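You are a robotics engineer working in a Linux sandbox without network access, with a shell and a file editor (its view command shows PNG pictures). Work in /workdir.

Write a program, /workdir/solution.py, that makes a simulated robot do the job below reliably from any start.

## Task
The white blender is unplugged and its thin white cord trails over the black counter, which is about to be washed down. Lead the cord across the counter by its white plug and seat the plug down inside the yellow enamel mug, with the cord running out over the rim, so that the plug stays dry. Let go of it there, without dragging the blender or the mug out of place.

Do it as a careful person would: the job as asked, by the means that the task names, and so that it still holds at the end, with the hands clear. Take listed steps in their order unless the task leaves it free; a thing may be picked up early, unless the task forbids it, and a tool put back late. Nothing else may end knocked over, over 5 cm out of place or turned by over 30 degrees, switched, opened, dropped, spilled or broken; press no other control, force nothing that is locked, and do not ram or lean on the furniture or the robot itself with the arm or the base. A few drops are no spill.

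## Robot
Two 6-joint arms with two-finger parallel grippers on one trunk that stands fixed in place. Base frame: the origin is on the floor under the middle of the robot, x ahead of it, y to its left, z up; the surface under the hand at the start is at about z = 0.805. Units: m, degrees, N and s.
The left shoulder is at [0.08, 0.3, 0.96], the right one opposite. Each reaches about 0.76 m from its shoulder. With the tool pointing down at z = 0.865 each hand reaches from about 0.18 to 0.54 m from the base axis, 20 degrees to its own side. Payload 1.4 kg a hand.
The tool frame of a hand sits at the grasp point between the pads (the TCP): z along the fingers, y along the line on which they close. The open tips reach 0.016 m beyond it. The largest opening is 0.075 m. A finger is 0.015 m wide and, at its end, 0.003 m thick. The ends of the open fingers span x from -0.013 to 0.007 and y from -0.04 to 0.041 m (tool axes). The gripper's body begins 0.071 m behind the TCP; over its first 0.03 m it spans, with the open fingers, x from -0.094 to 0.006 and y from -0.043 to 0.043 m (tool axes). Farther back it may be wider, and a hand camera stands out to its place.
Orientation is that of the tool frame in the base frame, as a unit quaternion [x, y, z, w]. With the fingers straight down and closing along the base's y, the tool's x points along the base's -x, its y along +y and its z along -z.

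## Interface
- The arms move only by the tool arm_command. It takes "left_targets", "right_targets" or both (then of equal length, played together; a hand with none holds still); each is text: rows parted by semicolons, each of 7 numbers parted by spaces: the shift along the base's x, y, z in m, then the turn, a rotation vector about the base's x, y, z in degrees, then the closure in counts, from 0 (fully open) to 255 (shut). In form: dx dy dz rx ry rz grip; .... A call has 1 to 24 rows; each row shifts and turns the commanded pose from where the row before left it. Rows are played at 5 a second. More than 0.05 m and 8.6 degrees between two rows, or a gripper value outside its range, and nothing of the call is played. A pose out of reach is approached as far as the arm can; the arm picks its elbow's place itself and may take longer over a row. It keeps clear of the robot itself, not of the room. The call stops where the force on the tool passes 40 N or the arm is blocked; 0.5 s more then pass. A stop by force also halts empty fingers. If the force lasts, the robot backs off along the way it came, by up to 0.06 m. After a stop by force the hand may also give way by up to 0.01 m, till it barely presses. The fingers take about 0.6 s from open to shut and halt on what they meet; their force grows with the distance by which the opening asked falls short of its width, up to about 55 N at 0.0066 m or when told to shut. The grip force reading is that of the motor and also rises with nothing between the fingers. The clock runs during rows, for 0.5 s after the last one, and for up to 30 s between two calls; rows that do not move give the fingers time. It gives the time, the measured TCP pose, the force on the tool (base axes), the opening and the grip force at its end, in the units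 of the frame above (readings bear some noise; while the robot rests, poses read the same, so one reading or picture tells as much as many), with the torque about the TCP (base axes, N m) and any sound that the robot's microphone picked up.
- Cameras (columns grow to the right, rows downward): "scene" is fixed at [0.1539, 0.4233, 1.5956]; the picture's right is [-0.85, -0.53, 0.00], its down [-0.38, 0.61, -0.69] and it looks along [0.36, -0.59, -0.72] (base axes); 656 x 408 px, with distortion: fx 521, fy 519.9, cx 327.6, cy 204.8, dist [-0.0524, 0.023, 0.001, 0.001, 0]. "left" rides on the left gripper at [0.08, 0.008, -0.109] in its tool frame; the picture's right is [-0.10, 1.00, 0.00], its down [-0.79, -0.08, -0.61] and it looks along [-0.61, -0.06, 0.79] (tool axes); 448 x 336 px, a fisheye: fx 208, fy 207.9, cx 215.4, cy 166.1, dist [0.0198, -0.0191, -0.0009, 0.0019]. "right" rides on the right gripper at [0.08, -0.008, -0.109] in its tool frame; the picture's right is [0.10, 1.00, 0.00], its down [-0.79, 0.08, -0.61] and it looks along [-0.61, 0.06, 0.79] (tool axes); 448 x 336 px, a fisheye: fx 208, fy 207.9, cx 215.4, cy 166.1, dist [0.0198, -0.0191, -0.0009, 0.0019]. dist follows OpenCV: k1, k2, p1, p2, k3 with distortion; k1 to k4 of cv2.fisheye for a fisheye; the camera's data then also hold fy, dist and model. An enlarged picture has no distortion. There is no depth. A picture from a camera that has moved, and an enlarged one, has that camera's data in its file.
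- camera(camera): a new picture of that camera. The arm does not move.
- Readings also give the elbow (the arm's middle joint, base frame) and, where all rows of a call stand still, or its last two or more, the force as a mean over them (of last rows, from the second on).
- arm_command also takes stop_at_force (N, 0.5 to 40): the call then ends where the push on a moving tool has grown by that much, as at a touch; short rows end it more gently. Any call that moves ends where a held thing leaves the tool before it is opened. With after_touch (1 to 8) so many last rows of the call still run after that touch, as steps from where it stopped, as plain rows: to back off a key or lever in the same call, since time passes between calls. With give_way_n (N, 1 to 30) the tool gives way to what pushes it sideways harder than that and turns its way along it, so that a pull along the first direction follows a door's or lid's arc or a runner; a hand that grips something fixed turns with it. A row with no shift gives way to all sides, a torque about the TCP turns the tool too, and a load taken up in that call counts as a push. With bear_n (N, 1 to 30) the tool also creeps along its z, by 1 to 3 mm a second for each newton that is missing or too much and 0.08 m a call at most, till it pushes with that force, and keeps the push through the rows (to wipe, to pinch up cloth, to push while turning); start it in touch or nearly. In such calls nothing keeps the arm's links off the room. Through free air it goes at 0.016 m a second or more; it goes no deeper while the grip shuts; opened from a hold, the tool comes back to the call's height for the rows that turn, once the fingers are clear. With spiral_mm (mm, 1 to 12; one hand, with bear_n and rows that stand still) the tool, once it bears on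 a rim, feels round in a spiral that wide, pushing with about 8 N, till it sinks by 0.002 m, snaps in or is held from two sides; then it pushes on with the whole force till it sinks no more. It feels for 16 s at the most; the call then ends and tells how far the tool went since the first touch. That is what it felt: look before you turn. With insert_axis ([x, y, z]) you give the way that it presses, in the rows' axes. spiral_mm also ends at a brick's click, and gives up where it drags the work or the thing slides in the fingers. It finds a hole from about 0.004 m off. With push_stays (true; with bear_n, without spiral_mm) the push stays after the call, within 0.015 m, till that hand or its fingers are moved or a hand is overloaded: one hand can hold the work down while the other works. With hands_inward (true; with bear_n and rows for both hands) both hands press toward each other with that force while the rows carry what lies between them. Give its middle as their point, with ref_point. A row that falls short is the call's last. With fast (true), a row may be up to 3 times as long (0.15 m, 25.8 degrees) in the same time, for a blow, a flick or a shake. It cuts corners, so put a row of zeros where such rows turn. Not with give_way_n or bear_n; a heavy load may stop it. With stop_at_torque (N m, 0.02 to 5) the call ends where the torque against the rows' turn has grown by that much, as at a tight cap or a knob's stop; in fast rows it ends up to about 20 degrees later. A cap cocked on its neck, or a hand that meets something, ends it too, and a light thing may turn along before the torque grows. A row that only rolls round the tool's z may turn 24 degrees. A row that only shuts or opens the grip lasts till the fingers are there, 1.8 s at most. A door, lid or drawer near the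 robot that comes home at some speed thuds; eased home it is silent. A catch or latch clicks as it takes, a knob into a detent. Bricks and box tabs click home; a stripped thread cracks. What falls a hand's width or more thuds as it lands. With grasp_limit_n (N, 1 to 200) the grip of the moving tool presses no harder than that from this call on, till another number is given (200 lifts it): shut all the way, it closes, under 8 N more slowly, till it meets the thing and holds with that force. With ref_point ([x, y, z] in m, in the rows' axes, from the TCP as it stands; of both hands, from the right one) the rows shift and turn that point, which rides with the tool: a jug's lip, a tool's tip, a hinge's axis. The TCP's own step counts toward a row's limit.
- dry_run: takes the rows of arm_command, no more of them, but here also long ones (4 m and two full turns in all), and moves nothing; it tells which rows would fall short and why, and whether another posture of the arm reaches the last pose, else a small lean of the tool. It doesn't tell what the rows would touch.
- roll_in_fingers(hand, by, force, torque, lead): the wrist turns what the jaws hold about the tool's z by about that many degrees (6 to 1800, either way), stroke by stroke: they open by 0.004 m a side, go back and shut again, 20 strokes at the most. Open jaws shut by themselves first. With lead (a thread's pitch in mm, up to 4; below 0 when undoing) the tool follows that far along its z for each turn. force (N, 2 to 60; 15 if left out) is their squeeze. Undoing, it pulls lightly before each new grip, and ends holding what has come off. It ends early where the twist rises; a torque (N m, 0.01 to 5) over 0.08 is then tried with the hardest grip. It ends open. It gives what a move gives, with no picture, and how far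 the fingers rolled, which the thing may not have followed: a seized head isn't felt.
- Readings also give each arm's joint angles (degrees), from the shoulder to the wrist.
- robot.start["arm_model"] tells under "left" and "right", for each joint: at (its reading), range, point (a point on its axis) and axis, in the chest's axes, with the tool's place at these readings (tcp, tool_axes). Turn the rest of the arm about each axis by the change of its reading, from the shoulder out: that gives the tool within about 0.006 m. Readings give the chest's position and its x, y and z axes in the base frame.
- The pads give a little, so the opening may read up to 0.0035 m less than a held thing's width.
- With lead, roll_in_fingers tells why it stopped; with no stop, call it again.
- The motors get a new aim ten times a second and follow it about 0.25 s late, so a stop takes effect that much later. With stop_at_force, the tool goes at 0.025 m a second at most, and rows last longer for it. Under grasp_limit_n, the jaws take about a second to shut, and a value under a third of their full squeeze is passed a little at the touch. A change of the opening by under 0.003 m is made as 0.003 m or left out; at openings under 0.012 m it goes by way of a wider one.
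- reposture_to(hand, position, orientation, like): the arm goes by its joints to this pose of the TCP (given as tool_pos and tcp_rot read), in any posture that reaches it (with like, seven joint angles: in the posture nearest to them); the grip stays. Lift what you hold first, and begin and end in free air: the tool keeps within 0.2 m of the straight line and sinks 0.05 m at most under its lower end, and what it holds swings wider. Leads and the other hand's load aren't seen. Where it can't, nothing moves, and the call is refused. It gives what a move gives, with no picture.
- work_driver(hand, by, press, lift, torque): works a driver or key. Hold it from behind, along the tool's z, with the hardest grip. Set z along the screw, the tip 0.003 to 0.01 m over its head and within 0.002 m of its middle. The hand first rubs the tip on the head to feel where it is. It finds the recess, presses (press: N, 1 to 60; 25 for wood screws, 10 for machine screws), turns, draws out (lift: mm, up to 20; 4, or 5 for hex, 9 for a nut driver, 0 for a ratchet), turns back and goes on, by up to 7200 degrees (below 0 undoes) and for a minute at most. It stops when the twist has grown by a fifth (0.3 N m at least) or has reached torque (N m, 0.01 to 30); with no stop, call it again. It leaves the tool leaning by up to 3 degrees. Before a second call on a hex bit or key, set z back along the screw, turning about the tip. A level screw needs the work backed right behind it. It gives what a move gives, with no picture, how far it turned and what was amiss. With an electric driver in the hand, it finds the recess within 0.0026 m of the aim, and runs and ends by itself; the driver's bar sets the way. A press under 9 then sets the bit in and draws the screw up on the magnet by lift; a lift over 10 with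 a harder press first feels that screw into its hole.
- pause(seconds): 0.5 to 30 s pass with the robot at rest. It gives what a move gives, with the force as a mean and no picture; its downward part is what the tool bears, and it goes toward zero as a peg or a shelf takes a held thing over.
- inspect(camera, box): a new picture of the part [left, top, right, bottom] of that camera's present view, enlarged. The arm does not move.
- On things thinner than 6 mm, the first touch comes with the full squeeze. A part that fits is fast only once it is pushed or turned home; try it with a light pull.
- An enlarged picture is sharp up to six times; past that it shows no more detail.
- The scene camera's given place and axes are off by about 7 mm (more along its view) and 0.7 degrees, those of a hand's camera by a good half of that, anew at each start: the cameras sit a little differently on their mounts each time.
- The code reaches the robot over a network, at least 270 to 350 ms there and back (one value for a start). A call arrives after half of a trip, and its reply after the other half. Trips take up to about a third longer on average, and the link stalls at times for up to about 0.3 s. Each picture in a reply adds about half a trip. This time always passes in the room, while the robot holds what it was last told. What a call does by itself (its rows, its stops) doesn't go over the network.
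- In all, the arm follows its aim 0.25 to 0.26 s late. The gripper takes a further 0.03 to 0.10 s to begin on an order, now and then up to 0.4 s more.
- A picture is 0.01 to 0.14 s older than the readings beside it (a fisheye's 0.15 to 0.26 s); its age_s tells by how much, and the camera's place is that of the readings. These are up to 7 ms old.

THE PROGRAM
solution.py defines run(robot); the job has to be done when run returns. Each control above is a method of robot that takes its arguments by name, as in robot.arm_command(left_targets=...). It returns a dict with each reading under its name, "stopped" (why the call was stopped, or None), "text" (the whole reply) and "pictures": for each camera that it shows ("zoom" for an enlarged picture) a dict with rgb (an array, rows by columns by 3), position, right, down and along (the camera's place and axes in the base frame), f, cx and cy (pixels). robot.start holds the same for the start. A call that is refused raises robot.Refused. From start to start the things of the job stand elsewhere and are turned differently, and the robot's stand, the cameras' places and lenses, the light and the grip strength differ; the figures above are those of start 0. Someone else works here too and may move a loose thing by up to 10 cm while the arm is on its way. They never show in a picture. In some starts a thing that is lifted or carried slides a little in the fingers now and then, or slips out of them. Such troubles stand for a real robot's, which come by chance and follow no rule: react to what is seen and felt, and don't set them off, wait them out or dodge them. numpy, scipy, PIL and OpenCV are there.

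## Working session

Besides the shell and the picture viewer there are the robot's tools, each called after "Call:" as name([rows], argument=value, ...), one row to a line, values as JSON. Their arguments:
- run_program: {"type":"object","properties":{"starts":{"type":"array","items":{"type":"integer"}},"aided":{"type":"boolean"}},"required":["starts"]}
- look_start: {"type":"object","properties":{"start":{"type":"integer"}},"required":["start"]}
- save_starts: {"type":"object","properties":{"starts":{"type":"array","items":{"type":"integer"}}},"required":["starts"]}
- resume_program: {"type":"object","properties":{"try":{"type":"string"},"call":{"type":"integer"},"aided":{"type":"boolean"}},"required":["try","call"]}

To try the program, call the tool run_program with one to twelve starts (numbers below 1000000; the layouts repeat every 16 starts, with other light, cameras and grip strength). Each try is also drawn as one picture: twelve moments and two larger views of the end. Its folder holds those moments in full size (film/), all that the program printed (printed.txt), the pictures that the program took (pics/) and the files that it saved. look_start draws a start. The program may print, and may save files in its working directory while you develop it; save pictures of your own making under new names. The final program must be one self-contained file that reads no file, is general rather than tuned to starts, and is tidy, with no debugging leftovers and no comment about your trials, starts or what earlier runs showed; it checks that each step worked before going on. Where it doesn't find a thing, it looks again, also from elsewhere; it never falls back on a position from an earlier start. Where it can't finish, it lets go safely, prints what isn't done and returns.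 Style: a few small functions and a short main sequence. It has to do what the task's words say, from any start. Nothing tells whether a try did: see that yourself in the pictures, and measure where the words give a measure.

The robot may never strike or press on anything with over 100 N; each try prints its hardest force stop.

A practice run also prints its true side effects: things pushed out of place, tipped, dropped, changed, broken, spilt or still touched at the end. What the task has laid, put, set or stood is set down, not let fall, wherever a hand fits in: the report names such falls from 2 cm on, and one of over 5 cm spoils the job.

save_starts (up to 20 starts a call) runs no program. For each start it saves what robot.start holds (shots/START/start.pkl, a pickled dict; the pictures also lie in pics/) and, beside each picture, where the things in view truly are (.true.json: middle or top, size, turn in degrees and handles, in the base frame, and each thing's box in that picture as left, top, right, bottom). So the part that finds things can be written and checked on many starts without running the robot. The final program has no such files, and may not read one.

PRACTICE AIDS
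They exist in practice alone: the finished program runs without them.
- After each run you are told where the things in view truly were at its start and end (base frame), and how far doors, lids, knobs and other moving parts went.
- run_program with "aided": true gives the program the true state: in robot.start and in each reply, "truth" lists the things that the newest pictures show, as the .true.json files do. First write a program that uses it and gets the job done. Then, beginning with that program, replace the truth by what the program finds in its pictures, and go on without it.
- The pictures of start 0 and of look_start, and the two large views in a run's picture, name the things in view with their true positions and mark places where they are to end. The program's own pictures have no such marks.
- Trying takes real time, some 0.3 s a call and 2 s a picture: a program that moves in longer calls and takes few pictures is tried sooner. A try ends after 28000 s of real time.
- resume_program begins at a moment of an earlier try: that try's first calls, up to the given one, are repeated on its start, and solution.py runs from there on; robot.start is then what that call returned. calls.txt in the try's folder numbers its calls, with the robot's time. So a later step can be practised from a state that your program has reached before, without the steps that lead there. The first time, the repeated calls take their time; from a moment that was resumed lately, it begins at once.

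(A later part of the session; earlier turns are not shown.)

View /workdir/viz/a.png

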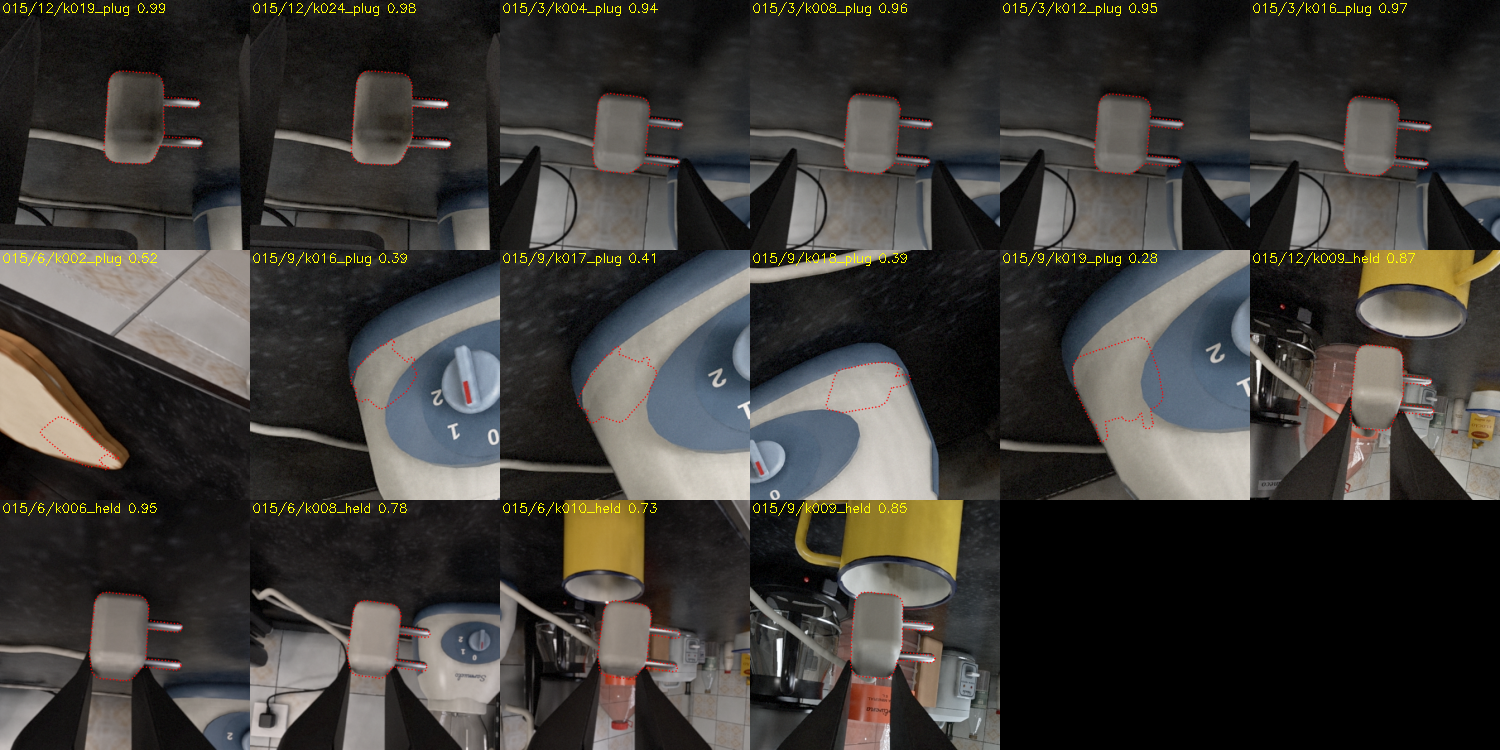

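```bash
cd /workdir && cat dev/s1.py && cat dev/s2.py
```

```text
"""Lead the blender's cord by its plug to the yellow mug, and seat the plug inside."""
from collections import namedtuple

import cv2
import numpy as np
from scipy.ndimage import map_coordinates
from scipy.optimize import least_squares
from scipy.spatial.transform import Rotation

COUNTER = 0.805
CARRY = 0.97                            # height at which the hand and the plug pass over the mug
UP = np.array([0.0, 0.0, 1.0])
CIRCLE = np.array([[np.cos(a), np.sin(a)] for a in np.radians(np.arange(0, 360, 15))])
CORNERS = np.array([[a, b, c] for a in (-1, 1) for b in (-1, 1) for c in (-1, 1)], float)

# The plug's origin is the middle of its block; x points to the cord, y along the pins.
PLUG_HALF = np.array([0.018, 0.012, 0.0166])
PIN_OFFSET = 0.0097
PLUG_PARTS = [(CORNERS * (PLUG_HALF - 0.0057), 0.0057),           # each part: points, and a radius round them
              (np.array([[0, 0, PIN_OFFSET], [0, 0.0292, PIN_OFFSET]]), 0.002),
              (np.array([[0, 0, -PIN_OFFSET], [0, 0.0292, -PIN_OFFSET]]), 0.002),
              (np.array([[0.018, 0, 0], [0.031, 0, 0]]), 0.0043)]

# The mug's origin is the middle of its rim.
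MUG_RADIUS, MUG_HEIGHT, MUG_RIM = 0.039, 0.081, 0.0025

Pose = namedtuple("Pose", "place turn score", defaults=[1.0])


class Trouble(Exception):
    """A step did not work."""


# ---------------------------------------------------------------- geometry

def unit(v):
    return np.asarray(v, float) / np.linalg.norm(v)


def rotation(degrees):
    return Rotation.from_rotvec(np.radians(degrees)).as_matrix()


def turn_between(a, b):
    return np.degrees(Rotation.from_matrix(b @ a.T).as_rotvec())


def heading_of(v):
    return np.degrees(np.arctan2(v[1], v[0]))


def leaning(heading, tilt):
    """Tool axes with the fingers down, then swung by tilt toward heading; the camera trails."""
    return rotation([0, 0, heading]) @ rotation([0, -tilt, 0]) @ np.diag([-1.0, 1, -1])


def finger_points(opening):
    """Points along the outer edges of both wedge-shaped fingers, in tool axes."""
    back = np.linspace(0, 0.06, 41)
    y = opening / 2 + np.interp(back, [0, 0.027, 0.068], [0.003, 0.008, 0.024])
    return np.concatenate([np.c_[x, side * y, 0.016 - back]
                           for x in (np.full(41, 0.007), -0.007 - 0.87 * back) for side in (-1, 1)])


def plug_points(plug):
    ends = [[0, 0.031, PIN_OFFSET], [0, 0.031, -PIN_OFFSET], [0.036, 0, 0]]
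    return plug.place + np.r_[CORNERS * (PLUG_HALF - 0.002), ends] @ plug.turn.T


def mug_ring(mug, depth, radius=MUG_RADIUS):
    return mug.place + np.c_[radius * CIRCLE, np.full(len(CIRCLE), -depth)] @ mug.turn.T


# ---------------------------------------------------------------- pictures

def project(pic, places):
    """Pixels of places, in a fisheye's picture or an enlarged one."""
    d = (places - pic["position"]) @ np.array([pic["right"], pic["down"], pic["along"]]).T
    xy = d[..., :2] / d[..., 2:]
    if pic.get("model") == "fisheye":
        r = np.linalg.norm(d[..., :2], axis=-1, keepdims=True) + 1e-12
        angle = np.arctan2(r, d[..., 2:])
        xy = d[..., :2] / r * angle * np.polyval([*pic["dist"][::-1], 1], angle ** 2)
    return xy * [pic["f"], pic.get("fy", pic["f"])] + [pic["cx"], pic["cy"]]


def rays(pic, pixels):
    """Unit view rays of pixels, in the base frame."""
    xy = (np.reshape(pixels, (-1, 2)) - [pic["cx"], pic["cy"]]) / [pic["f"], pic.get("fy", pic["f"])]
    r = np.linalg.norm(xy, axis=1) + 1e-12
    angle = np.arctan(r)
    if pic.get("model") == "fisheye":
        table = np.linspace(0, 1.4, 400)
        angle = np.interp(r, table * np.polyval([*pic["dist"][::-1], 1], table ** 2), table)
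    d = np.c_[xy * (np.sin(angle) / r)[:, None], np.cos(angle)]
    return d @ np.array([pic["right"], pic["down"], pic["along"]])


def pixels_per_metre(pic, place):
    return pic["f"] / np.linalg.norm(place - pic["position"])


def disc(radius):
    size = 2 * max(1, int(round(radius))) + 1
    return cv2.getStructuringElement(cv2.MORPH_ELLIPSE, (size, size))


def smooth(pic):
    return cv2.GaussianBlur(pic["rgb"].astype(np.float32), (0, 0), 0.8)


def brightness(pic):
    return np.sqrt(smooth(pic).mean(2) / 255)


def white_mask(pic):
    rgb, bright = smooth(pic), brightness(pic)
    grey = rgb.min(2) > 0.62 * rgb.max(2)
    dark, light = np.percentile(bright, 30), np.percentile(bright * grey, 99)
    return np.uint8(grey & (bright > dark + 0.4 * (light - dark)))


def yellow_mask(pic):
    r, g, b = smooth(pic).transpose(2, 0, 1)
    return np.uint8((b < 0.55 * g) & (g > 0.62 * r) & (g < 1.1 * r) & (g - b > 18))


def area_of(pic, places):
    """Mask of the convex area that these places cover."""
    mask = np.zeros(pic["rgb"].shape[:2], np.uint8)
    return cv2.fillConvexPoly(mask, cv2.convexHull(np.int32(np.round(project(pic, places)))), 1)


def spots(pic, mask, height, smallest, largest):
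    """Places over the counter where the mask has a blob of such a radius; the most clear-cut first."""
    v, u = np.indices(mask.shape).reshape(2, -1)
    sight = rays(pic, np.c_[u, v])
    distance = (height - pic["position"][2]) / np.minimum(sight[:, 2], -0.05)
    places = pic["position"] + distance[:, None] * sight
    depth = cv2.distanceTransform(mask, cv2.DIST_L2, 5)
    radius = depth.ravel() * distance / pic["f"]
    usable = (0.33 < places[:, 0]) & (places[:, 0] < 0.85) & (abs(places[:, 1]) < 0.48)
    peaks = (depth == cv2.dilate(depth, disc(4))).ravel() & (smallest < radius) & (radius < largest)
    thick = (radius > 0.4 * smallest).reshape(mask.shape)
    found = []
    for k in sorted(np.flatnonzero(peaks & usable), key=lambda k: -radius[k]):
        ring = np.clip(np.int32([u[k], v[k]] + 2.6 * depth[v[k], u[k]] * CIRCLE), 0, [u[-1], v[-1]])
        crowded = thick[ring[:, 1], ring[:, 0]]
        is_strip = any((crowded & np.roll(crowded, half)).any() for half in (11, 12))
        if not is_strip and all(np.linalg.norm(places[k] - place) > largest for _, place in found):
            found.append((crowded.sum(), places[k]))
    return [place for _, place in sorted(found, key=lambda f: f[0])[:3]]


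# ---------------------------------------------------------------- fitting shapes to edges

def plug_outline(pic, plug):
    """Closed lines round the plug's parts, as the camera sees them."""
    along = unit(plug.place - pic["position"])
    across = unit(np.cross(along, pic["right"]))
    ring = CIRCLE @ [across, np.cross(along, across)]
    parts = [((plug.place + points @ plug.turn.T)[:, None] + r * ring).reshape(-1, 3) for points, r in PLUG_PARTS]
    return [part[cv2.convexHull(np.float32(project(pic, part)), returnPoints=False)[:, 0]] for part in parts]


def mug_outline(pic, mug):
    """The closed line round that side of the mug's yellow wall which faces the camera."""
    x, y, _ = (pic["position"] - mug.place) @ mug.turn
    angles = np.arctan2(y, x) + np.linspace(-1, 1, 21) * np.arccos(min(0.9, MUG_RADIUS / np.hypot(x, y)))
    arc = MUG_RADIUS * np.c_[np.cos(angles), np.sin(angles), np.zeros(21)]
    return [mug.place + np.r_[arc - MUG_RIM * UP, arc[::-1] - MUG_HEIGHT * UP] @ mug.turn.T]


def probes(pic, lines, spacing):
    """Points, so many pixels apart, on the joint outline of closed lines, and its outward normals in the picture."""
    shapes = [np.float32(project(pic, line)) for line in lines]
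    points, normals = [], []
    for line, shape in zip(lines, shapes):
        sides = np.roll(shape, -1, 0) - shape
        run = np.r_[0, np.cumsum(np.linalg.norm(sides, axis=1))]
        side, share = np.divmod(np.interp(np.arange(0, run[-1], spacing), run, np.arange(len(run))), 1)
        side = np.int32(side) % len(line)
        along = line[side] + share[:, None] * (np.roll(line, -1, 0) - line)[side]
        bare = [all(other is shape or cv2.pointPolygonTest(other, tuple(p), False) < 0 for other in shapes)
                for p in project(pic, along)]
        points.append(along[bare])
        normals.append((np.sign(cv2.contourArea(shape, True)) * sides[side, ::-1] * [1, -1])[bare])
    normals = np.concatenate(normals)
    return np.concatenate(points), normals / (np.linalg.norm(normals, axis=1)[:, None] + 1e-9)


class Edges:
    """How sharply a picture's shade falls off, at any pixel and in any direction; 1 is a clear edge."""

    def __init__(self, shade, blur):
        self.slopes = np.gradient(cv2.GaussianBlur(shade, (0, 0), max(1.0, blur)))[::-1]
        self.clear = 0.25 * np.percentile(np.hypot(*self.slopes), 99.5) + 1e-9

    def __call__(self, pixels, normals):
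        at = np.moveaxis(pixels, -1, 0)[::-1]
        fall = -sum(normals[..., k] * map_coordinates(self.slopes[k], at, order=1) for k in (0, 1)) / self.clear
        return np.maximum(fall, -0.5 * fall)


def shifted(pic, edges, outline, guess, reach):
    """The guess, moved across the view by up to reach metres to where most of its outline lies on edges."""
    scale = pixels_per_metre(pic, guess.place)
    points, normals = probes(pic, outline(pic, guess), 0.003 * scale)
    steps = np.arange(-reach, reach + 1e-6, 0.0015) * scale
    shifts = np.stack(np.meshgrid(steps, steps), -1).reshape(-1, 1, 2)
    scores = np.minimum(edges(project(pic, points) + shifts, normals), 1).mean(1)
    ray = rays(pic, project(pic, guess.place) + shifts[scores.argmax()])[0]
    return Pose(pic["position"] + ray * np.linalg.norm(guess.place - pic["position"]), guess.turn, scores.max())


def refined(pic, edges, outline, guess, slack):
    """The pose whose outline runs along the nearest edges; its score is the share of the outline that does.

    slack: how far it may stray from the guess, along x, y, z in mm and about them in degrees."""
    mm = max(2.0, pixels_per_metre(pic, guess.place) / 1000)
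    pose, x = guess, np.zeros(6)
    for reach in (4, 3, 2, 1.5, 1, 1):
        points, normals = probes(pic, outline(pic, pose), 1.2 * mm)
        own, steps = (points - pose.place) @ pose.turn, np.linspace(-1, 1, 41) * reach * mm
        pixels = project(pic, points)
        strength = edges(pixels[:, None] + steps[:, None] * normals[:, None], normals[:, None])
        offsets = steps[(strength * np.linspace(1, 0.5, 21)[abs(np.arange(-20, 21))]).argmax(1)]
        weights = np.minimum(strength.max(1), 1) ** 2

        def pose_of(x):
            return Pose(guess.place + x[:3] / 1000, rotation(x[3:]) @ guess.turn)

        def cost(x):
            place, turn, _ = pose_of(x)
            misses = (((project(pic, place + own @ turn.T) - pixels) * normals).sum(1) - offsets) / (0.3 * reach * mm)
            return np.r_[weights * np.sign(misses) * np.sqrt(np.log1p(misses ** 2)), 1.5 * x / slack]

        x = least_squares(cost, x, ftol=1e-3, max_nfev=12).x
        pose = pose_of(x)
    in_view = ((pixels > 0) & (pixels < pic["rgb"].shape[1::-1])).all(1)
    hits = (strength.max(1) > 0.6) & (abs(offsets) < 0.7 * mm)
    return pose._replace(score=hits.sum() / max(in_view.sum(), 0.5 * len(points)))


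def fit(pic, shade, outline, place, turns, reach, farther, slack):
    """The best pose of a shape within reach of a place, tried with these turns and at these multiples of its distance."""
    scale = pixels_per_metre(pic, place)
    coarse, fine = Edges(shade, 0.001 * scale), Edges(shade, 0.0003 * scale)
    guesses = [shifted(pic, coarse, outline, Pose(pic["position"] + k * (place - pic["position"]), turn), reach)
               for turn in turns for k in farther]
    guesses.sort(key=lambda guess: -guess.score)
    return max((refined(pic, fine, outline, guess, np.array(slack)) for guess in guesses[:2 + len(guesses) // 30]),
               key=lambda pose: pose.score)


def fit_plug(pic, place, turn=None, reach=0.024):
    """The plug's pose near this place; with no turn given, every way that it can lie is tried."""
    turns = [turn]
    if turn is None:
        turns = [rotation([0, 0, heading]) @ rotation([roll, 0, 0])
                 for heading in range(0, 360, 15) for roll in (0, 90, 180, 240, 300)]
    return fit(pic, brightness(pic), plug_outline, place, turns, reach, (0.87, 1, 1.15), (50, 50, 50, 8, 8, 15))


def fit_mug(pic, place, turn=None):
    """The mug's pose near this place; a given turn is kept to."""
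    r, g, b = smooth(pic).transpose(2, 0, 1)
    yellowness = np.sqrt(np.maximum(np.minimum(r, g) - 1.3 * b, 0) + 4)
    if turn is None:
        return fit(pic, yellowness, mug_outline, place, [np.eye(3)], 0.04, 1.05 ** np.arange(-7, 9), (50, 50, 50, 5, 5, 1))
    return fit(pic, yellowness, mug_outline, place, [turn], 0.02, 1.04 ** np.arange(-3, 4), (30, 30, 30, 1.5, 1.5, 1))


def fingertips(pic):
    """Pixels of the dark fingertips before a light wall, from left to right."""
    dark = cv2.threshold(np.uint8(255 * brightness(pic)), 0, 1, cv2.THRESH_BINARY_INV + cv2.THRESH_OTSU)[1]
    count, labels, stats, _ = cv2.connectedComponentsWithStats(cv2.morphologyEx(dark, cv2.MORPH_OPEN, disc(2)))
    tips = []
    for k, (_, top, _, height, area) in enumerate(stats):
        if k and top + height == len(dark) and area > 0.01 * dark.size:
            v, u = np.nonzero(labels[:top + 4] == k)
            tips.append([u.mean(), v.mean() - 1.5])
    return sorted(tips)


# ---------------------------------------------------------------- arm

class Hand:
    """One arm: its readings, its commanded pose, its kinematics and its camera."""

    def __init__(self, robot, side):
        self.robot, self.side = robot, side
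        model, joints = robot.start["arm_model"][side], [0, 1, 3, 4, 5, 6]
        chest = np.array(robot.start["chest position"])
        self.zero, self.limits = (np.array(model[key])[joints] for key in ("at", "range"))
        self.axes = np.array([unit(model["axis"][j]) for j in joints])
        self.pivots = np.array(model["point"])[joints] + chest
        self.home = Pose(np.array(model["tcp"]) + chest, np.array(model["tool_axes"]).T)
        self.read(robot.start)
        self.aim, self.grip = Pose(self.place, self.turn), 0
        self.lens = robot.start["pictures"][side]
        self.mount = {key: self.lens[key] @ self.turn for key in ("right", "down", "along")}
        self.eye, self.eye_error = (self.lens["position"] - self.place) @ self.turn, np.zeros(3)

    def read(self, reply):
        self.place = np.array(reply[self.side + "_tool_pos"])
        self.turn = Rotation.from_quat(reply[self.side + "_tcp_rot"]).as_matrix()
        self.width = reply[self.side + "_grip_width"]

    def pose_at(self, angles):
        turn, shift = np.eye(3), np.zeros(3)
        for step, pivot in zip(rotation(self.axes * (angles - self.zero)[:, None]), self.pivots):
            shift, turn = shift + turn @ (pivot - step @ pivot), turn @ step
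        return Pose(turn @ self.home.place + shift, turn @ self.home.turn)

    def reaches(self, place, turn):
        """Whether the pose can be taken with the elbow well bent and no joint at its stop."""
        def miss(angles):
            pose = self.pose_at(angles)
            return np.r_[1000 * (pose.place - place), 5 * turn_between(pose.turn, turn)]

        low, high = self.limits[:, 0] + [4, 4, 42, 4, 4, 4], self.limits[:, 1] - 4
        return least_squares(miss, self.zero, bounds=(low, high), ftol=1e-3, max_nfev=30).cost < 0.5

    def heading_to(self, place):
        return heading_of(place - self.pivots[0])

    def lean_for(self, place, heading, tilts):
        """The first of these tilts with which the hand gets to a place."""
        for tilt in tilts:
            if self.reaches(place, leaning(heading, tilt)):
                return tilt
        raise Trouble(f"{np.round(place, 2)} is out of reach")

    def move(self, place=None, turn=None, opening=None, step=0.03, rest=0, **options):
        """Command a straight move, with at most step metres a row."""
        goal = Pose(self.aim.place if place is None else np.array(place), self.aim.turn if turn is None else turn)
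        if opening is not None:
            self.grip = int(np.clip(round(255 * (1 - opening / 0.075)), 0, 255))
        change = np.r_[goal.place - self.aim.place, turn_between(self.aim.turn, goal.turn)]
        count = int(np.ceil(max(1, np.linalg.norm(change[:3]) / step, np.linalg.norm(change[3:]) / 6)))
        rows = [change / count] * count + [np.zeros(6)] * rest
        for k in range(0, len(rows), 24):
            text = "; ".join(" ".join(f"{x:.5f}" for x in row) + f" {self.grip}" for row in rows[k:k + 24])
            reply = self.robot.arm_command(**{self.side + "_targets": text}, **options)
            self.read(reply)
            if reply["stopped"]:
                self.aim = Pose(self.place, self.turn)
                raise Trouble(reply["stopped"])
        self.aim = goal

    def approach(self, place, way, gaps, turn=None):
        """Come up to a place in stages, each making up for what the soft joints lag.

        It keeps to one direction, since a joint that has to turn back first sticks."""
        for gap in gaps:
            lag = np.clip(self.aim.place - self.place, -0.03, 0.03)
            self.move(place - gap * unit(way) + lag, turn, step=0.008, rest=1)
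            log('  appr', gap, (self.place - place + gap * unit(way)) * 1000)

    def picture(self, place=None, span=None):
        """The hand camera's whole view, or an enlarged one of so many metres round a place."""
        if place is None:
            pic = self.robot.camera(camera=self.side)["pictures"][self.side]
        else:
            view = {**self.lens, **{key: self.turn @ axis for key, axis in self.mount.items()},
                    "position": self.place + self.turn @ (self.eye + self.eye_error)}
            size = np.array(view["rgb"].shape[1::-1])
            half = np.clip(0.5 * span * pixels_per_metre(view, place), 20, size[1] / 2)
            middle = np.clip(project(view, place), half, size - half)
            box = [int(x) for x in np.r_[middle - half, middle + half]]
            pic = self.robot.inspect(camera=self.side, box=box)["pictures"]["zoom"]
        return {**pic, "position": pic["position"] + self.turn @ self.eye_error}
```

```bash
cd /workdir && cat dev/s3.py && cat dev/dbg.py && cat dev/mk.sh && cat dev/t7.py && cat dev/lg.py && cat dev/v.py && ls runs dev
```

```text
# ---------------------------------------------------------------- finding things

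def calibrate(hand):
    """Find where the camera truly sits on the hand, from the fingertips seen before the wall."""
    for y, tilt in ((0.28, 78), (0.33, 88), (0.22, 70)):
        hand.move([0.45, np.copysign(y, hand.pivots[0, 1]), 1.15], leaning(0, tilt), opening=0.075, step=0.045)
        pic = hand.picture(hand.place + hand.turn @ [0.003, 0, 0.005], 0.115)
        pixels = fingertips(pic)
        if len(pixels) == 2:
            tips = [[0.0065, side * (hand.width / 2 + 0.0017), 0.016] for side in (-1, 1)]
            across = [np.eye(3) - np.outer(ray, ray) for ray in rays(pic, pixels) @ hand.turn]
            error = np.linalg.solve(sum(across), sum(a @ tip for a, tip in zip(across, tips))) - hand.eye
            log('cal', hand.side, error * 1000)
            if np.linalg.norm(error) < 0.022:
                hand.eye_error = error
                return


def park(hand):
    """Take the hand up and out to its own side."""
    hand.move(np.r_[hand.aim.place[:2], max(hand.aim.place[2], CARRY)], step=0.045)
    hand.move([0.36, np.copysign(0.42, hand.pivots[0, 1]), 1.1], leaning(0, 40), step=0.045)


def see_mug(hand, place, turn=None):
    """The mug's pose, if it stands near this place."""
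    pic = hand.picture(place - 0.035 * UP, 0.18)
    mug = fit_mug(pic, place, turn)
    log('mug', mug); keep('mug', pic, place, turn, mug)
    if mug.score > 0.55 and abs(mug.place[2] - COUNTER - MUG_HEIGHT) < 0.04 and mug.turn[2, 2] > 0.97:
        return mug


def mug_in_view(hand):
    pic = hand.picture()
    for place in spots(pic, cv2.morphologyEx(yellow_mask(pic), cv2.MORPH_CLOSE, disc(3)), COUNTER + 0.04, 0.016, 0.06):
        mug = see_mug(hand, place + 0.035 * UP)
        if mug:
            return mug


def see_plug(hand, place, turn=None):
    """The plug's pose, if it is near this place."""
    pic = hand.picture(place, 0.11)
    plug = fit_plug(pic, white_mask(pic), place, turn)
    log('plug', plug); keep('held' if hand.grip == 255 else 'plug', pic, place, turn, plug)
    if plug.score > 0.5 and abs(plug.place[2] - place[2]) < 0.04:
        return plug


def plug_in_view(hand, mug):
    """The plug's pose, if it is seen lying on the counter."""
    pic = hand.picture()
    beside_mug = white_mask(pic) & ~area_of(pic, np.r_[mug_ring(mug, 0), mug_ring(mug, MUG_HEIGHT)])
    for place in spots(pic, beside_mug, COUNTER + PLUG_HALF[2], 0.009, 0.024):
        plug = see_plug(hand, place)
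        if plug and plug.score > 0.6 and abs(plug.turn[2, 0]) < 0.6:
            return plug


def survey(hand, views=4):
    """Look over the counter from one side after another; returns the mug, and the plug if it lies there."""
    side, mug, plug = np.sign(hand.pivots[0, 1]), None, None
    for x, y, heading, tilt in ((0.44, 0.12, 20, 30), (0.42, -0.02, 40, 35), (0.44, 0.25, 0, 35), (0.52, 0.05, 20, 40))[:views]:
        hand.move([x, side * y, 1.03], leaning(-side * heading, tilt), opening=0.075, step=0.045)
        mug = mug or mug_in_view(hand)
        plug = mug and plug_in_view(hand, mug)
        if plug:
            break
    if not mug:
        raise Trouble("the mug was not found")
    return mug, plug


# ---------------------------------------------------------------- steps

def grasp_pose(plug, tilt):
    """Tool pose on the cord's half of the block, with the fingers' straight edge passing beside the pins."""
    sides = np.r_[plug.turn.T[1:], -plug.turn.T[1:]]
    up = sides[sides[:, 2].argmax()]
    frame = np.c_[plug.turn[:, 0], np.cross(up, plug.turn[:, 0]), up]
    angle, depth = np.radians(tilt), 0.002
    along = 0.0042 / np.cos(angle) + (PIN_OFFSET + depth) * np.tan(angle)
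    turn = frame @ leaning(0, tilt)
    return Pose(plug.place + frame @ [along, 0, -depth] - turn @ [0.007, 0, 0.016], turn)


def pick_up(hand, plug):
    """Grip the plug, lift it, and return its pose in tool axes."""
    heading = heading_of(plug.turn[:, 0])
    ahead = rotation([0, 0, heading])[:, 0]
    tilt = hand.lean_for(np.r_[plug.place[:2], COUNTER + 0.035] + 0.01 * ahead, heading, range(0, 55, 2))
    hand.move(np.r_[plug.place[:2], CARRY] - 0.08 * ahead, leaning(heading, tilt + 4), opening=0.075)
    hand.move(np.r_[plug.place[:2], COUNTER + 0.11] - 0.055 * ahead, leaning(heading, tilt))
    for gaps in ((0.05, 0.03, 0.017), (0.008, 0.0)):
        plug = see_plug(hand, plug.place, plug.turn)
        if not plug:
            raise Trouble("the plug is not where it was")
        grasp = grasp_pose(plug, tilt)
        hand.approach(grasp.place, ahead - UP, gaps, grasp.turn)
    log('tilt', tilt, 'rot', turn_between(grasp.turn, hand.turn))
    hand.move(opening=0, grasp_limit_n=25, rest=2)
    log('shut', hand.width, (hand.place - grasp.place) * 1000)
    if not 0.019 < hand.width < 0.037:
        raise Trouble("the fingers did not close on the plug's block")
    held = Pose((plug.place - hand.place) @ hand.turn, hand.turn.T @ plug.turn)
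    held = in_hand(hand, held)
    hand.move(hand.aim.place + 0.055 * UP - 0.015 * ahead, step=0.006)
    return in_hand(hand, held)


def in_hand(hand, held):
    """Where the plug now sits between the fingers."""
    if hand.width < 0.015:
        raise Trouble("the plug has slipped out")
    plug = see_plug(hand, hand.place + hand.turn @ held.place, hand.turn @ held.turn)
    if plug:
        new = Pose((plug.place - hand.place) @ hand.turn, hand.turn.T @ plug.turn)
        log('held', new.place * 1000, 'slid', (new.place - held.place) * 1000, turn_between(held.turn, new.turn), hand.width)
        return new
    return held


def go_over(hand, mug, tilts):
    """Bring the hand over the mug, following the mug if it has been moved, and return the mug's pose."""
    for _ in range(4):
        heading = hand.heading_to(mug.place)
        ahead = rotation([0, 0, heading])[:, 0]
        place = np.r_[mug.place[:2], CARRY] - 0.05 * ahead
        hand.move(place, leaning(heading, hand.lean_for(place, heading, tilts)), step=0.02)
        seen = see_mug(hand, mug.place)
        if seen and np.linalg.norm((seen.place - mug.place)[:2]) < 0.035:
            return seen
        if not seen:
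            hand.move(place - 0.08 * ahead + 0.02 * UP, leaning(heading, 40), step=0.02)
        mug = seen or mug_in_view(hand)
        if not mug:
            break
    raise Trouble("the mug is not where it was")


def deepest_fit(points):
    """The lowest place, from the middle of the rim, at which points carried by the tool keep off the mug's wall."""
    place = None
    for height in np.arange(0.02, -0.03, -0.002):
        inside = points[points[:, 2] + height < 0.002]
        (x, y), radius = cv2.minEnclosingCircle(np.float32(1000 * inside[:, :2]))
        if place is not None and radius > 33:
            break
        place = np.array([-x / 1000, -y / 1000, height])
    return place


def put_in(hand, held, mug):
    """Lower the plug into the mug nose first, let go and draw back."""
    heading = hand.heading_to(mug.place)
    turn = leaning(heading, hand.lean_for(mug.place, heading, range(75, 50, -5)))
    spot = deepest_fit(np.r_[finger_points(hand.width + 0.008), plug_points(held)] @ turn.T)
    log('spot', spot * 1000)
    hand.move(mug.place + mug.turn @ np.r_[spot[:2], 0.075], mug.turn @ turn, step=0.015)
    seen = see_mug(hand, mug.place, mug.turn)
    if not seen or np.linalg.norm(seen.place - mug.place) > 0.02:
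        raise Trouble("the mug is not where it was")
    log('again', (seen.place - mug.place) * 1000)
    mug = seen
    hand.approach(mug.place + mug.turn @ spot, -mug.turn[:, 2], (0.06, 0.053, 0.046, 0.034, 0.022, 0.01, 0))
    snap(hand, 'down')
    hand.move(opening=hand.width + 0.011, rest=3)
    hand.move(hand.aim.place + 0.06 * UP - 0.05 * hand.turn[:, 2], step=0.008)
    snap(hand, 'open', mug.place)
    return mug


def cord_runs_in(hand, mug):
    pic = hand.picture(mug.place, 0.15)
    keep('cord', pic, mug.place, mug.turn, mug)
    return True


def seat(hand, mug):
    """Ease the plug down past the rim with the shut fingertips."""
    hand.move(opening=0)
    mug = go_over(hand, mug, range(35, 80, 5))
    if not cord_runs_in(hand, mug):
        raise Trouble("the cord does not run into the mug")
    heading = hand.heading_to(mug.place)
    turn = mug.turn @ leaning(heading, hand.lean_for(mug.place + 0.03 * UP, heading, range(20, 70, 3)))
    log('push tilt', np.degrees(np.arccos(-turn[2, 2])))
    bottom = mug.place - 0.027 * mug.turn[:, 2] - turn @ [0.007, 0, 0.016]
    hand.move(bottom + 0.07 * UP, turn, step=0.015)
    hand.approach(bottom, -mug.turn[:, 2], (0.05, 0.04, 0.03, 0.02, 0.01, 0))
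    snap(hand, 'push')
    hand.move(hand.aim.place + 0.085 * UP, step=0.005)
    mug = go_over(hand, mug, range(35, 80, 5))
    snap(hand, 'end', mug.place)
    if not cord_runs_in(hand, mug):
        raise Trouble("the cord does not run into the mug")


def let_go(hand, rest):
    """Lay the plug back where it was taken from, if it is still held, and raise the open hand."""
    if hand.grip == 255 and hand.width > 0.015 and rest:
        if hand.place[2] > rest.place[2] + 0.02:
            hand.move(np.r_[hand.aim.place[:2], CARRY], step=0.015)
            hand.move(np.r_[rest.place[:2], CARRY], rest.turn, step=0.02)
            hand.approach(rest.place + 0.003 * UP, -UP, (0.05, 0.025, 0.01, 0))
    hand.move(opening=0.075, rest=3)
    hand.move(np.r_[hand.aim.place[:2] - 0.03 * hand.turn[:2, 2], CARRY + 0.02], step=0.015)


def nearest(hands, places):
    """The hand that has least far to reach for these places; the other one is taken out of the way."""
    hand, other = sorted(hands, key=lambda h: max(np.linalg.norm((p - h.pivots[0])[:2]) for p in places))
    park(other)
    if not hand.eye_error.any():
        calibrate(hand)
    return hand


def run(robot):
    hands = Hand(robot, "right"), Hand(robot, "left")
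    hand = hands[0]
    park(hands[1])
    calibrate(hand)
    for _ in range(4):
        rest = None
        try:
            mug, plug = survey(hand)
            if plug:
                rest = grasp_pose(plug, 45)
                held = pick_up(hand, plug)
                hand.move(np.r_[hand.aim.place[:2], CARRY] - [0.02, 0, 0], rotation([0, -6, 0]) @ hand.aim.turn, step=0.012)
                held = in_hand(hand, held)
                mug = go_over(hand, mug, range(55, 80, 5))
                held = in_hand(hand, held)
                mug = put_in(hand, held, mug)
            hand = nearest(hands, [mug.place])
            seat(hand, mug)
            if not survey(hand, views=2)[1]:
                print("The plug is in the mug.")
                return
        except Trouble as trouble:
            print("Trying again:", trouble)
            log("TROUBLE", trouble)
            let_go(hand, rest)
            hand = nearest(hands, [np.array([0.5, -0.1, 0])])
    print("Not done: the plug is not in the mug.")

np.set_printoptions(precision=3,suppress=True,linewidth=200)
def log(*a):
    print(*[f'{x.place} {np.round(turn_between(np.eye(3),x.turn)) if x.turn is not None else None} {x.score:.2f}' if isinstance(x,Pose) else (np.round(x,1) if isinstance(x,np.ndarray) else x) for x in a],file=open('log.txt','a'))
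def snap(H,tag,at=None):
    S=H.robot.start['pictures']['scene']; at=H.place if at is None else at
    u,v=project(S,at); hx=0.115*S['f']/np.linalg.norm(at-S['position']); hy=hx*0.7
    u=np.clip(u,hx,656-hx);v=np.clip(v,hy,408-hy)
    r=H.robot.inspect(camera='scene',box=[int(u-hx),int(v-hy),int(u+hx),int(v+hy)])
    T={t['name']:t for t in r.get('truth') or []}; t,m=T.get('blender plug'),T.get('enamel mug')
    log('SNAP',tag,str(H.place),(H.place-H.aim.place)*1000,H.width,'|',t and (t['centre'],t['foot_top_z']),m and (m['centre'],m['yaw'],m['tilt']))
import pickle
_n=[0]
def keep(kind,pic,place,turn,res):
    _n[0]+=1; pickle.dump((pic,place,turn,tuple(res)),open(f'k{_n[0]:03d}_{kind}.pkl','wb'))
cat dev/s1.py dev/dbg.py dev/s2.py dev/s3.py $1 > solution.py; python3 -c "import solution"
import pickle,time,sys,glob,re
from multiprocessing import Pool
cv=None
exec(open('dev/s1.py').read())
cv2.setNumThreads(1)
np.set_printoptions(precision=1,suppress=True,linewidth=200)
def one(f):
    pic,place,turn,old=pickle.load(open(f,'rb')); kind=f.split('_')[-1][:-4]; t=time.time()
    if kind in('mug','cord'): r=fit_mug(pic,place,turn); ol=mug_outline
    else: r=fit_plug(pic,place,turn,0.006 if turn is None else 0.012 if kind=='held' else 0.024); ol=plug_outline
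    im=(255*(pic['rgb'][...,::-1]/255.)**0.7).astype(np.uint8).copy()
    for p in project(pic,probes(pic,ol(pic,r),6)[0]): cv2.circle(im,(int(round(p[0])),int(round(p[1]))),1,(0,0,255),-1)
    im=cv2.resize(im,(250,250),interpolation=cv2.INTER_AREA); nm=f[5:].replace('_start','/').replace('.pkl','')
    cv2.putText(im,f'{nm} {r.score:.2f}',(2,12),0,0.42,(0,255,255),1)
    d=(r.place-old[0])*1000; a=turn_between(old[1],r.turn) if old[1] is not None else np.zeros(3)
    return nm,old[2],r.score,d,a,time.time()-t,im
if __name__=='__main__':
    fs=[f for a in sys.argv[2:] for f in sorted(glob.glob('runs/'+a))]
    R=Pool(8).map(one,fs); mode=sys.argv[1]
    good=[r for r in R if r[1]>0.6]
    if good: print('n',len(good),'old/new score',np.mean([r[1] for r in good]).round(2),np.mean([r[2] for r in good]).round(2),'min',round(min(r[2] for r in good),2),'d mean',np.mean([r[3] for r in good],0),'sd',np.std([r[3] for r in good],0),'rot sd',np.std([r[4] for r in good],0),'t',round(max(r[5] for r in R),1))
    S=[r for r in R if mode=='all' or r[1]<=0.6 or r[2]<0.65 or np.linalg.norm(r[3])>6][:24]
    for r in S: print(r[0],f'{r[1]:.2f}>{r[2]:.2f}',r[3],r[4])
    ims=[r[6] for r in S]
    while len(ims)%6 or not ims: ims.append(np.zeros((250,250,3),np.uint8))
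    cv2.imwrite('viz/a.png',np.vstack([np.hstack(ims[k:k+6]) for k in range(0,len(ims),6)]))
import sys,re
# usage: lg.py run first last
L=open(f'runs/{sys.argv[1]}/log.txt').read().splitlines(); out=[]
for l in L:
    l=re.sub(r'\s+',' ',l.strip()).replace('[ ','[').replace(' ]',']').replace('. ',' ').replace('.]',']')
    if l.startswith('appr'):
        l=l.split(' ',2)[2]
        if out and out[-1].startswith('A'): out[-1]+=l
        else: out.append('A'+l)
    else: out.append(l)
a,b=(int(x) for x in (sys.argv[2:4] or (0,999)))
print('\n'.join(out[a:b]))
import glob,json,os,sys
# usage: v.py cols scene|hand run:idx,idx ...
out=[]
for a in sys.argv[3:]:
    r,_,ix=a.partition(':')
    fs=sorted(glob.glob(f'runs/{r}/pics/*zoom.png'))
    fs=[f for f in fs if (json.load(open(f[:-4]+'.json'))['position'][2]>1.28)==(sys.argv[2]=='scene')]
    out+=[fs[int(i)] for i in ix.split(',') if -len(fs)<=int(i)<len(fs)] if ix else fs
os.system(f'python3 dev/mont.py viz/a.png {sys.argv[1]} 0.65 {1500//int(sys.argv[1])} '+' '.join(out))
dev:
calib.py
dbg.py
e1.py
e2.py
e3.py
e4.py
e5.py
e6.py
e7.py
e8.py
e9.py
ex.py
lg.py
lib.py
mk.sh
mont.py
mot.py
prof.py
reach.py
s1.py
s1_old.py
s2.py
s3.py
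sc.py
t1.py
t2.py
t3.py
t4.py
t5.py
t6.py
t7.py
v.py
vis.py
x1.py
x2.py
x3.py

runs:
002_start8
003_start2
004_start2
005_start0
006_start0
007_start0
007_start13
007_start5
007_start6
007_start8
007_start9
008_start0
009_start0
010_start0
010_start2
011_start2
012_start12
012_start13
012_start3
012_start8
013_start12
013_start3
014_start12
015_start12
015_start3
015_start6
015_start9
016_start13
```

```bash
cd /workdir && OMP_NUM_THREADS=1 python3 dev/t7.py bad '012_*/k*_mug.pkl' '013_*/k*_mug.pkl' '014_*/k*_mug.pkl' '015_*/k*_mug.pkl' ; ls runs/015_start6
```

```text
n 21 old/new score 0.89 0.93 min 0.87 d mean [ 5.4 14.   0.2] sd [21.2 45.9  4.8] rot sd [1.2 0.9 0.2] t 4.6
015/12/k010_mug 0.44>0.63 [12.7 12.8 -5.8] [ 1.1 -3.3 -0.1]
015/12/k015_mug 0.34>0.96 [ 7.7 12.8 13.1] [-4.6  2.7  0.1]
015/12/k016_mug 0.31>0.70 [  5.7 -54.3  26.2] [11.3  1.  -0.1]
015/12/k017_mug 0.93>0.98 [ 70.4 154.4 -14.1] [-3.3 -3.7  0.1]
015/12/k020_mug 0.35>0.96 [ 8.1 14.3 14. ] [-5.   2.5  0.1]
015/12/k021_mug 0.30>0.70 [ -22.8 -118.    61.8] [ 2.6 16.1  0.4]
015/12/k022_mug 0.93>0.98 [ 70.9 156.  -14. ] [-3.9 -3.   0.1]
calls.txt
film
film.png
k001_mug.pkl
k002_plug.pkl
k003_plug.pkl
k004_plug.pkl
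k005_plug.pkl
k006_held.pkl
k007_held.pkl
k008_held.pkl
k009_mug.pkl
k010_held.pkl
k011_mug.pkl
k012_mug.pkl
k013_cord.pkl
k014_mug.pkl
k015_cord.pkl
k016_mug.pkl
log.txt
pics
printed.txt
solution.py
```

View /workdir/viz/a.png

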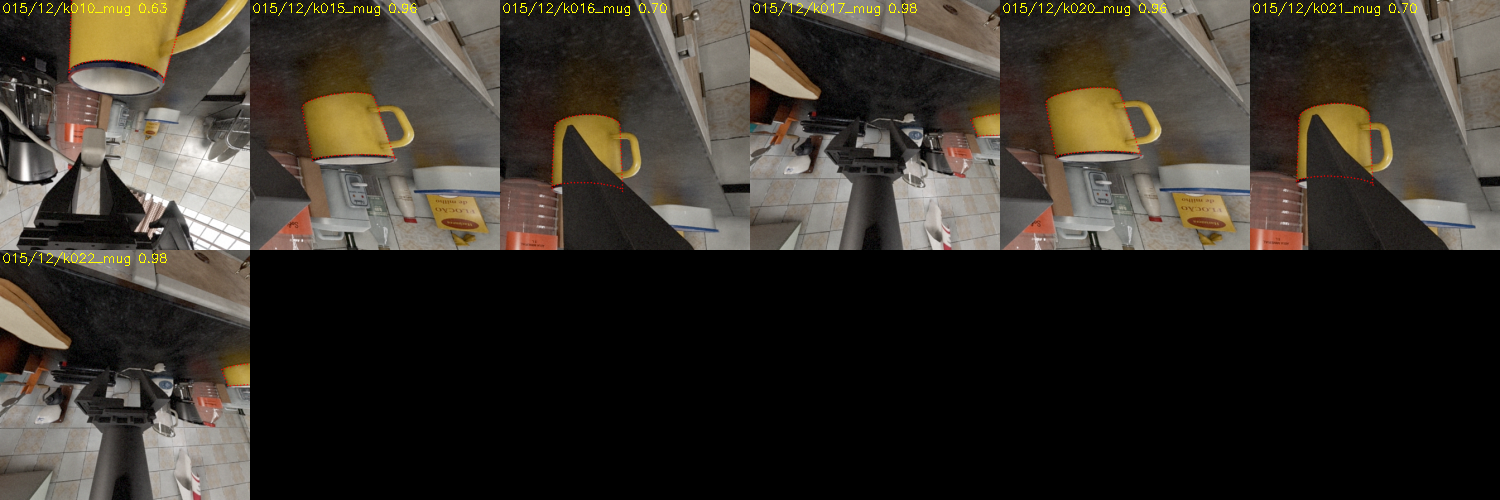

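```bash
cd /workdir && OMP_NUM_THREADS=1 python3 dev/t7.py all '015_start6/k*_mug.pkl' '015_start9/k*_mug.pkl' '015_start3/k*_mug.pkl' '015_start*/k*_cord.pkl'; python3 dev/lg.py 015_start6
```

```text
n 20 old/new score 0.9 0.92 min 0.87 d mean [-1.7 -0.5  1.9] sd [1.  1.4 1.2] rot sd [0.3 0.2 0.2] t 2.1
015/6/k001_mug 0.83>0.93 [-2.4 -4.1  3.6] [ 0.7 -0.6 -0. ]
015/6/k009_mug 0.95>0.95 [-0.4 -0.5  0.6] [ 0.3 -0.2  0. ]
015/6/k011_mug 0.95>0.87 [-0.5 -0.6  0.3] [ 0.1  0.  -0. ]
015/6/k012_mug 0.93>0.89 [-2.2  0.8  2.8] [-0.2 -0.5 -0. ]
015/6/k014_mug 0.91>0.90 [-2.6  0.9  2.9] [-0.2 -0.5  0.1]
015/6/k016_mug 0.93>0.90 [-2.6  0.1  2.9] [ 0.  -0.5 -0.1]
015/9/k001_mug 0.86>0.93 [ 0.4  0.6 -0.6] [-0.5  0.1 -0.2]
015/9/k008_mug 0.90>0.94 [-0.4 -0.4  0.4] [ 0.1 -0.2 -0.2]
015/9/k010_mug 0.72>0.98 [-0.2 -0.4  0.8] [ 0.8 -0.7 -0. ]
015/9/k011_mug 0.92>0.92 [-1.2  0.3  1.3] [-0.1 -0.4  0.1]
015/9/k013_mug 0.93>0.91 [-1.5  0.3  1.7] [-0.1 -0.5  0.2]
015/9/k015_mug 0.92>0.91 [-2.5 -0.7  3.6] [ 0.1 -0.6  0.2]
015/3/k001_mug 0.86>0.94 [-2.5 -2.1  2. ] [ 0.2 -0.5  0.4]
015/3/k005_mug 0.90>0.93 [-2.7 -2.3  2.2] [ 0.3 -0.3  0.2]
015/3/k009_mug 0.90>0.93 [-3.2 -2.8  2.6] [ 0.3 -0.5  0.3]
015/3/k013_mug 0.88>0.93 [-1.8 -1.5  1.4] [ 0.3 -0.3  0. ]
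015/6/k013_cord 0.93>0.90 [-2.4  0.9  3.2] [-0.1 -0.6 -0.1]
015/6/k015_cord 0.91>0.90 [-3.   1.   3.4] [-0.2 -0.5  0.1]
015/9/k012_cord 0.92>0.92 [-1.1  0.3  1.4] [-0.1 -0.5 -0.1]
015/9/k014_cord 0.93>0.91 [-1.5  0.3  1.8] [-0.1 -0.5 -0. ]
cal right [-3.1 -2 1.8]
mug [0.529 0.162 0.858] [-3 1 -0] 0.83
plug [0.612 -0.472 0.822] None 0.00
plug [0.644 -0.069 0.802] [-4 1 4] 0.75
plug [0.653 -0.074 0.809] [-5 2 2] 0.85
A[0.9 2.1 0.5][1.2 0.2 1.4][-0.1 0.9 1.2]
plug [0.651 -0.068 0.817] [-5 4 3] 0.62
A[-0.9 -0.9 0.3][-6.2 -2.1 4.3]
tilt 44 rot [0.2 -1.2 -0.2]
shut 0.0232 [-5.7 -2.7 4.7]
plug [0.641 -0.071 0.823] [-6 0 4] 0.50
held [20.6 -0.7 -1.6] slid [4.1 -3.4 -11.2] [-0.6 -4.1 -1.4] 0.0232
plug [0.622 -0.077 0.853] [-2 8 5] 0.66
held [24.2 -0.4 1.5] slid [3.5 0.4 3.2] [-3.6 5.5 2.3] 0.025
plug [0.587 -0.079 0.956] [-10 -2 -1] 0.21
mug [0.558 0.165 0.876] [-3 -2 -0] 0.95
plug [0.473 0.108 0.943] [11 2 53] 0.24
spot [3.1 2 4]
mug [0.567 0.165 0.876] [-4 -2 0] 0.95
again [8.9 -0.1 0]
A[2.4 2.4 5][1 1.6 4.6][-0.7 -0.2 1.1][-0.8 -0.5 -1.4][1 -0.3 -1.6][1.1 1.2 3.7][-0.2 -0.2 -1.4]
SNAP down [0.569 0.167 0.878] [-10.3 -2.9 6.6] 0.0235 | ([0.545, 0.174, 0.866], [0.842, 0.891]) ([0.569, 0.177, 0.845], 3.0, 0)
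SNAP open [0.537 0.136 0.946] [-6.3 -1.6 0.1] 0.0345 | ([0.549, 0.188, 0.853], [0.823, 0.884]) ([0.569, 0.177, 0.845], 0.0, 0)
cal left [-5.9 -1.1 3.6]
mug [0.558 0.169 0.898] [-1 -5 0] 0.93
push tilt 25.319492096150647
A[0.2 -1.5 -9.1][-0.3 -0.8 0.6][0.7 -0.4 2.5][-0.5 -1.1 -0.2][-0.1 -0.3 1.8][1.8 0.3 3.3]
SNAP push [0.562 0.169 0.892] [1.4 -1 -0.3] 0.0 | ([0.549, 0.188, 0.851], [0.82, 0.882]) ([0.569, 0.177, 0.845], 0.0, 0)
mug [0.559 0.172 0.899] [-1 -5 -0] 0.91
SNAP end [0.512 0.181 0.971] [2.2 -1 0.8] 0.0 | ([0.549, 0.188, 0.851], [0.821, 0.882]) ([0.569, 0.177, 0.845], 0.0, 0)
mug [0.559 0.165 0.902] [-2 -5 0] 0.93
```

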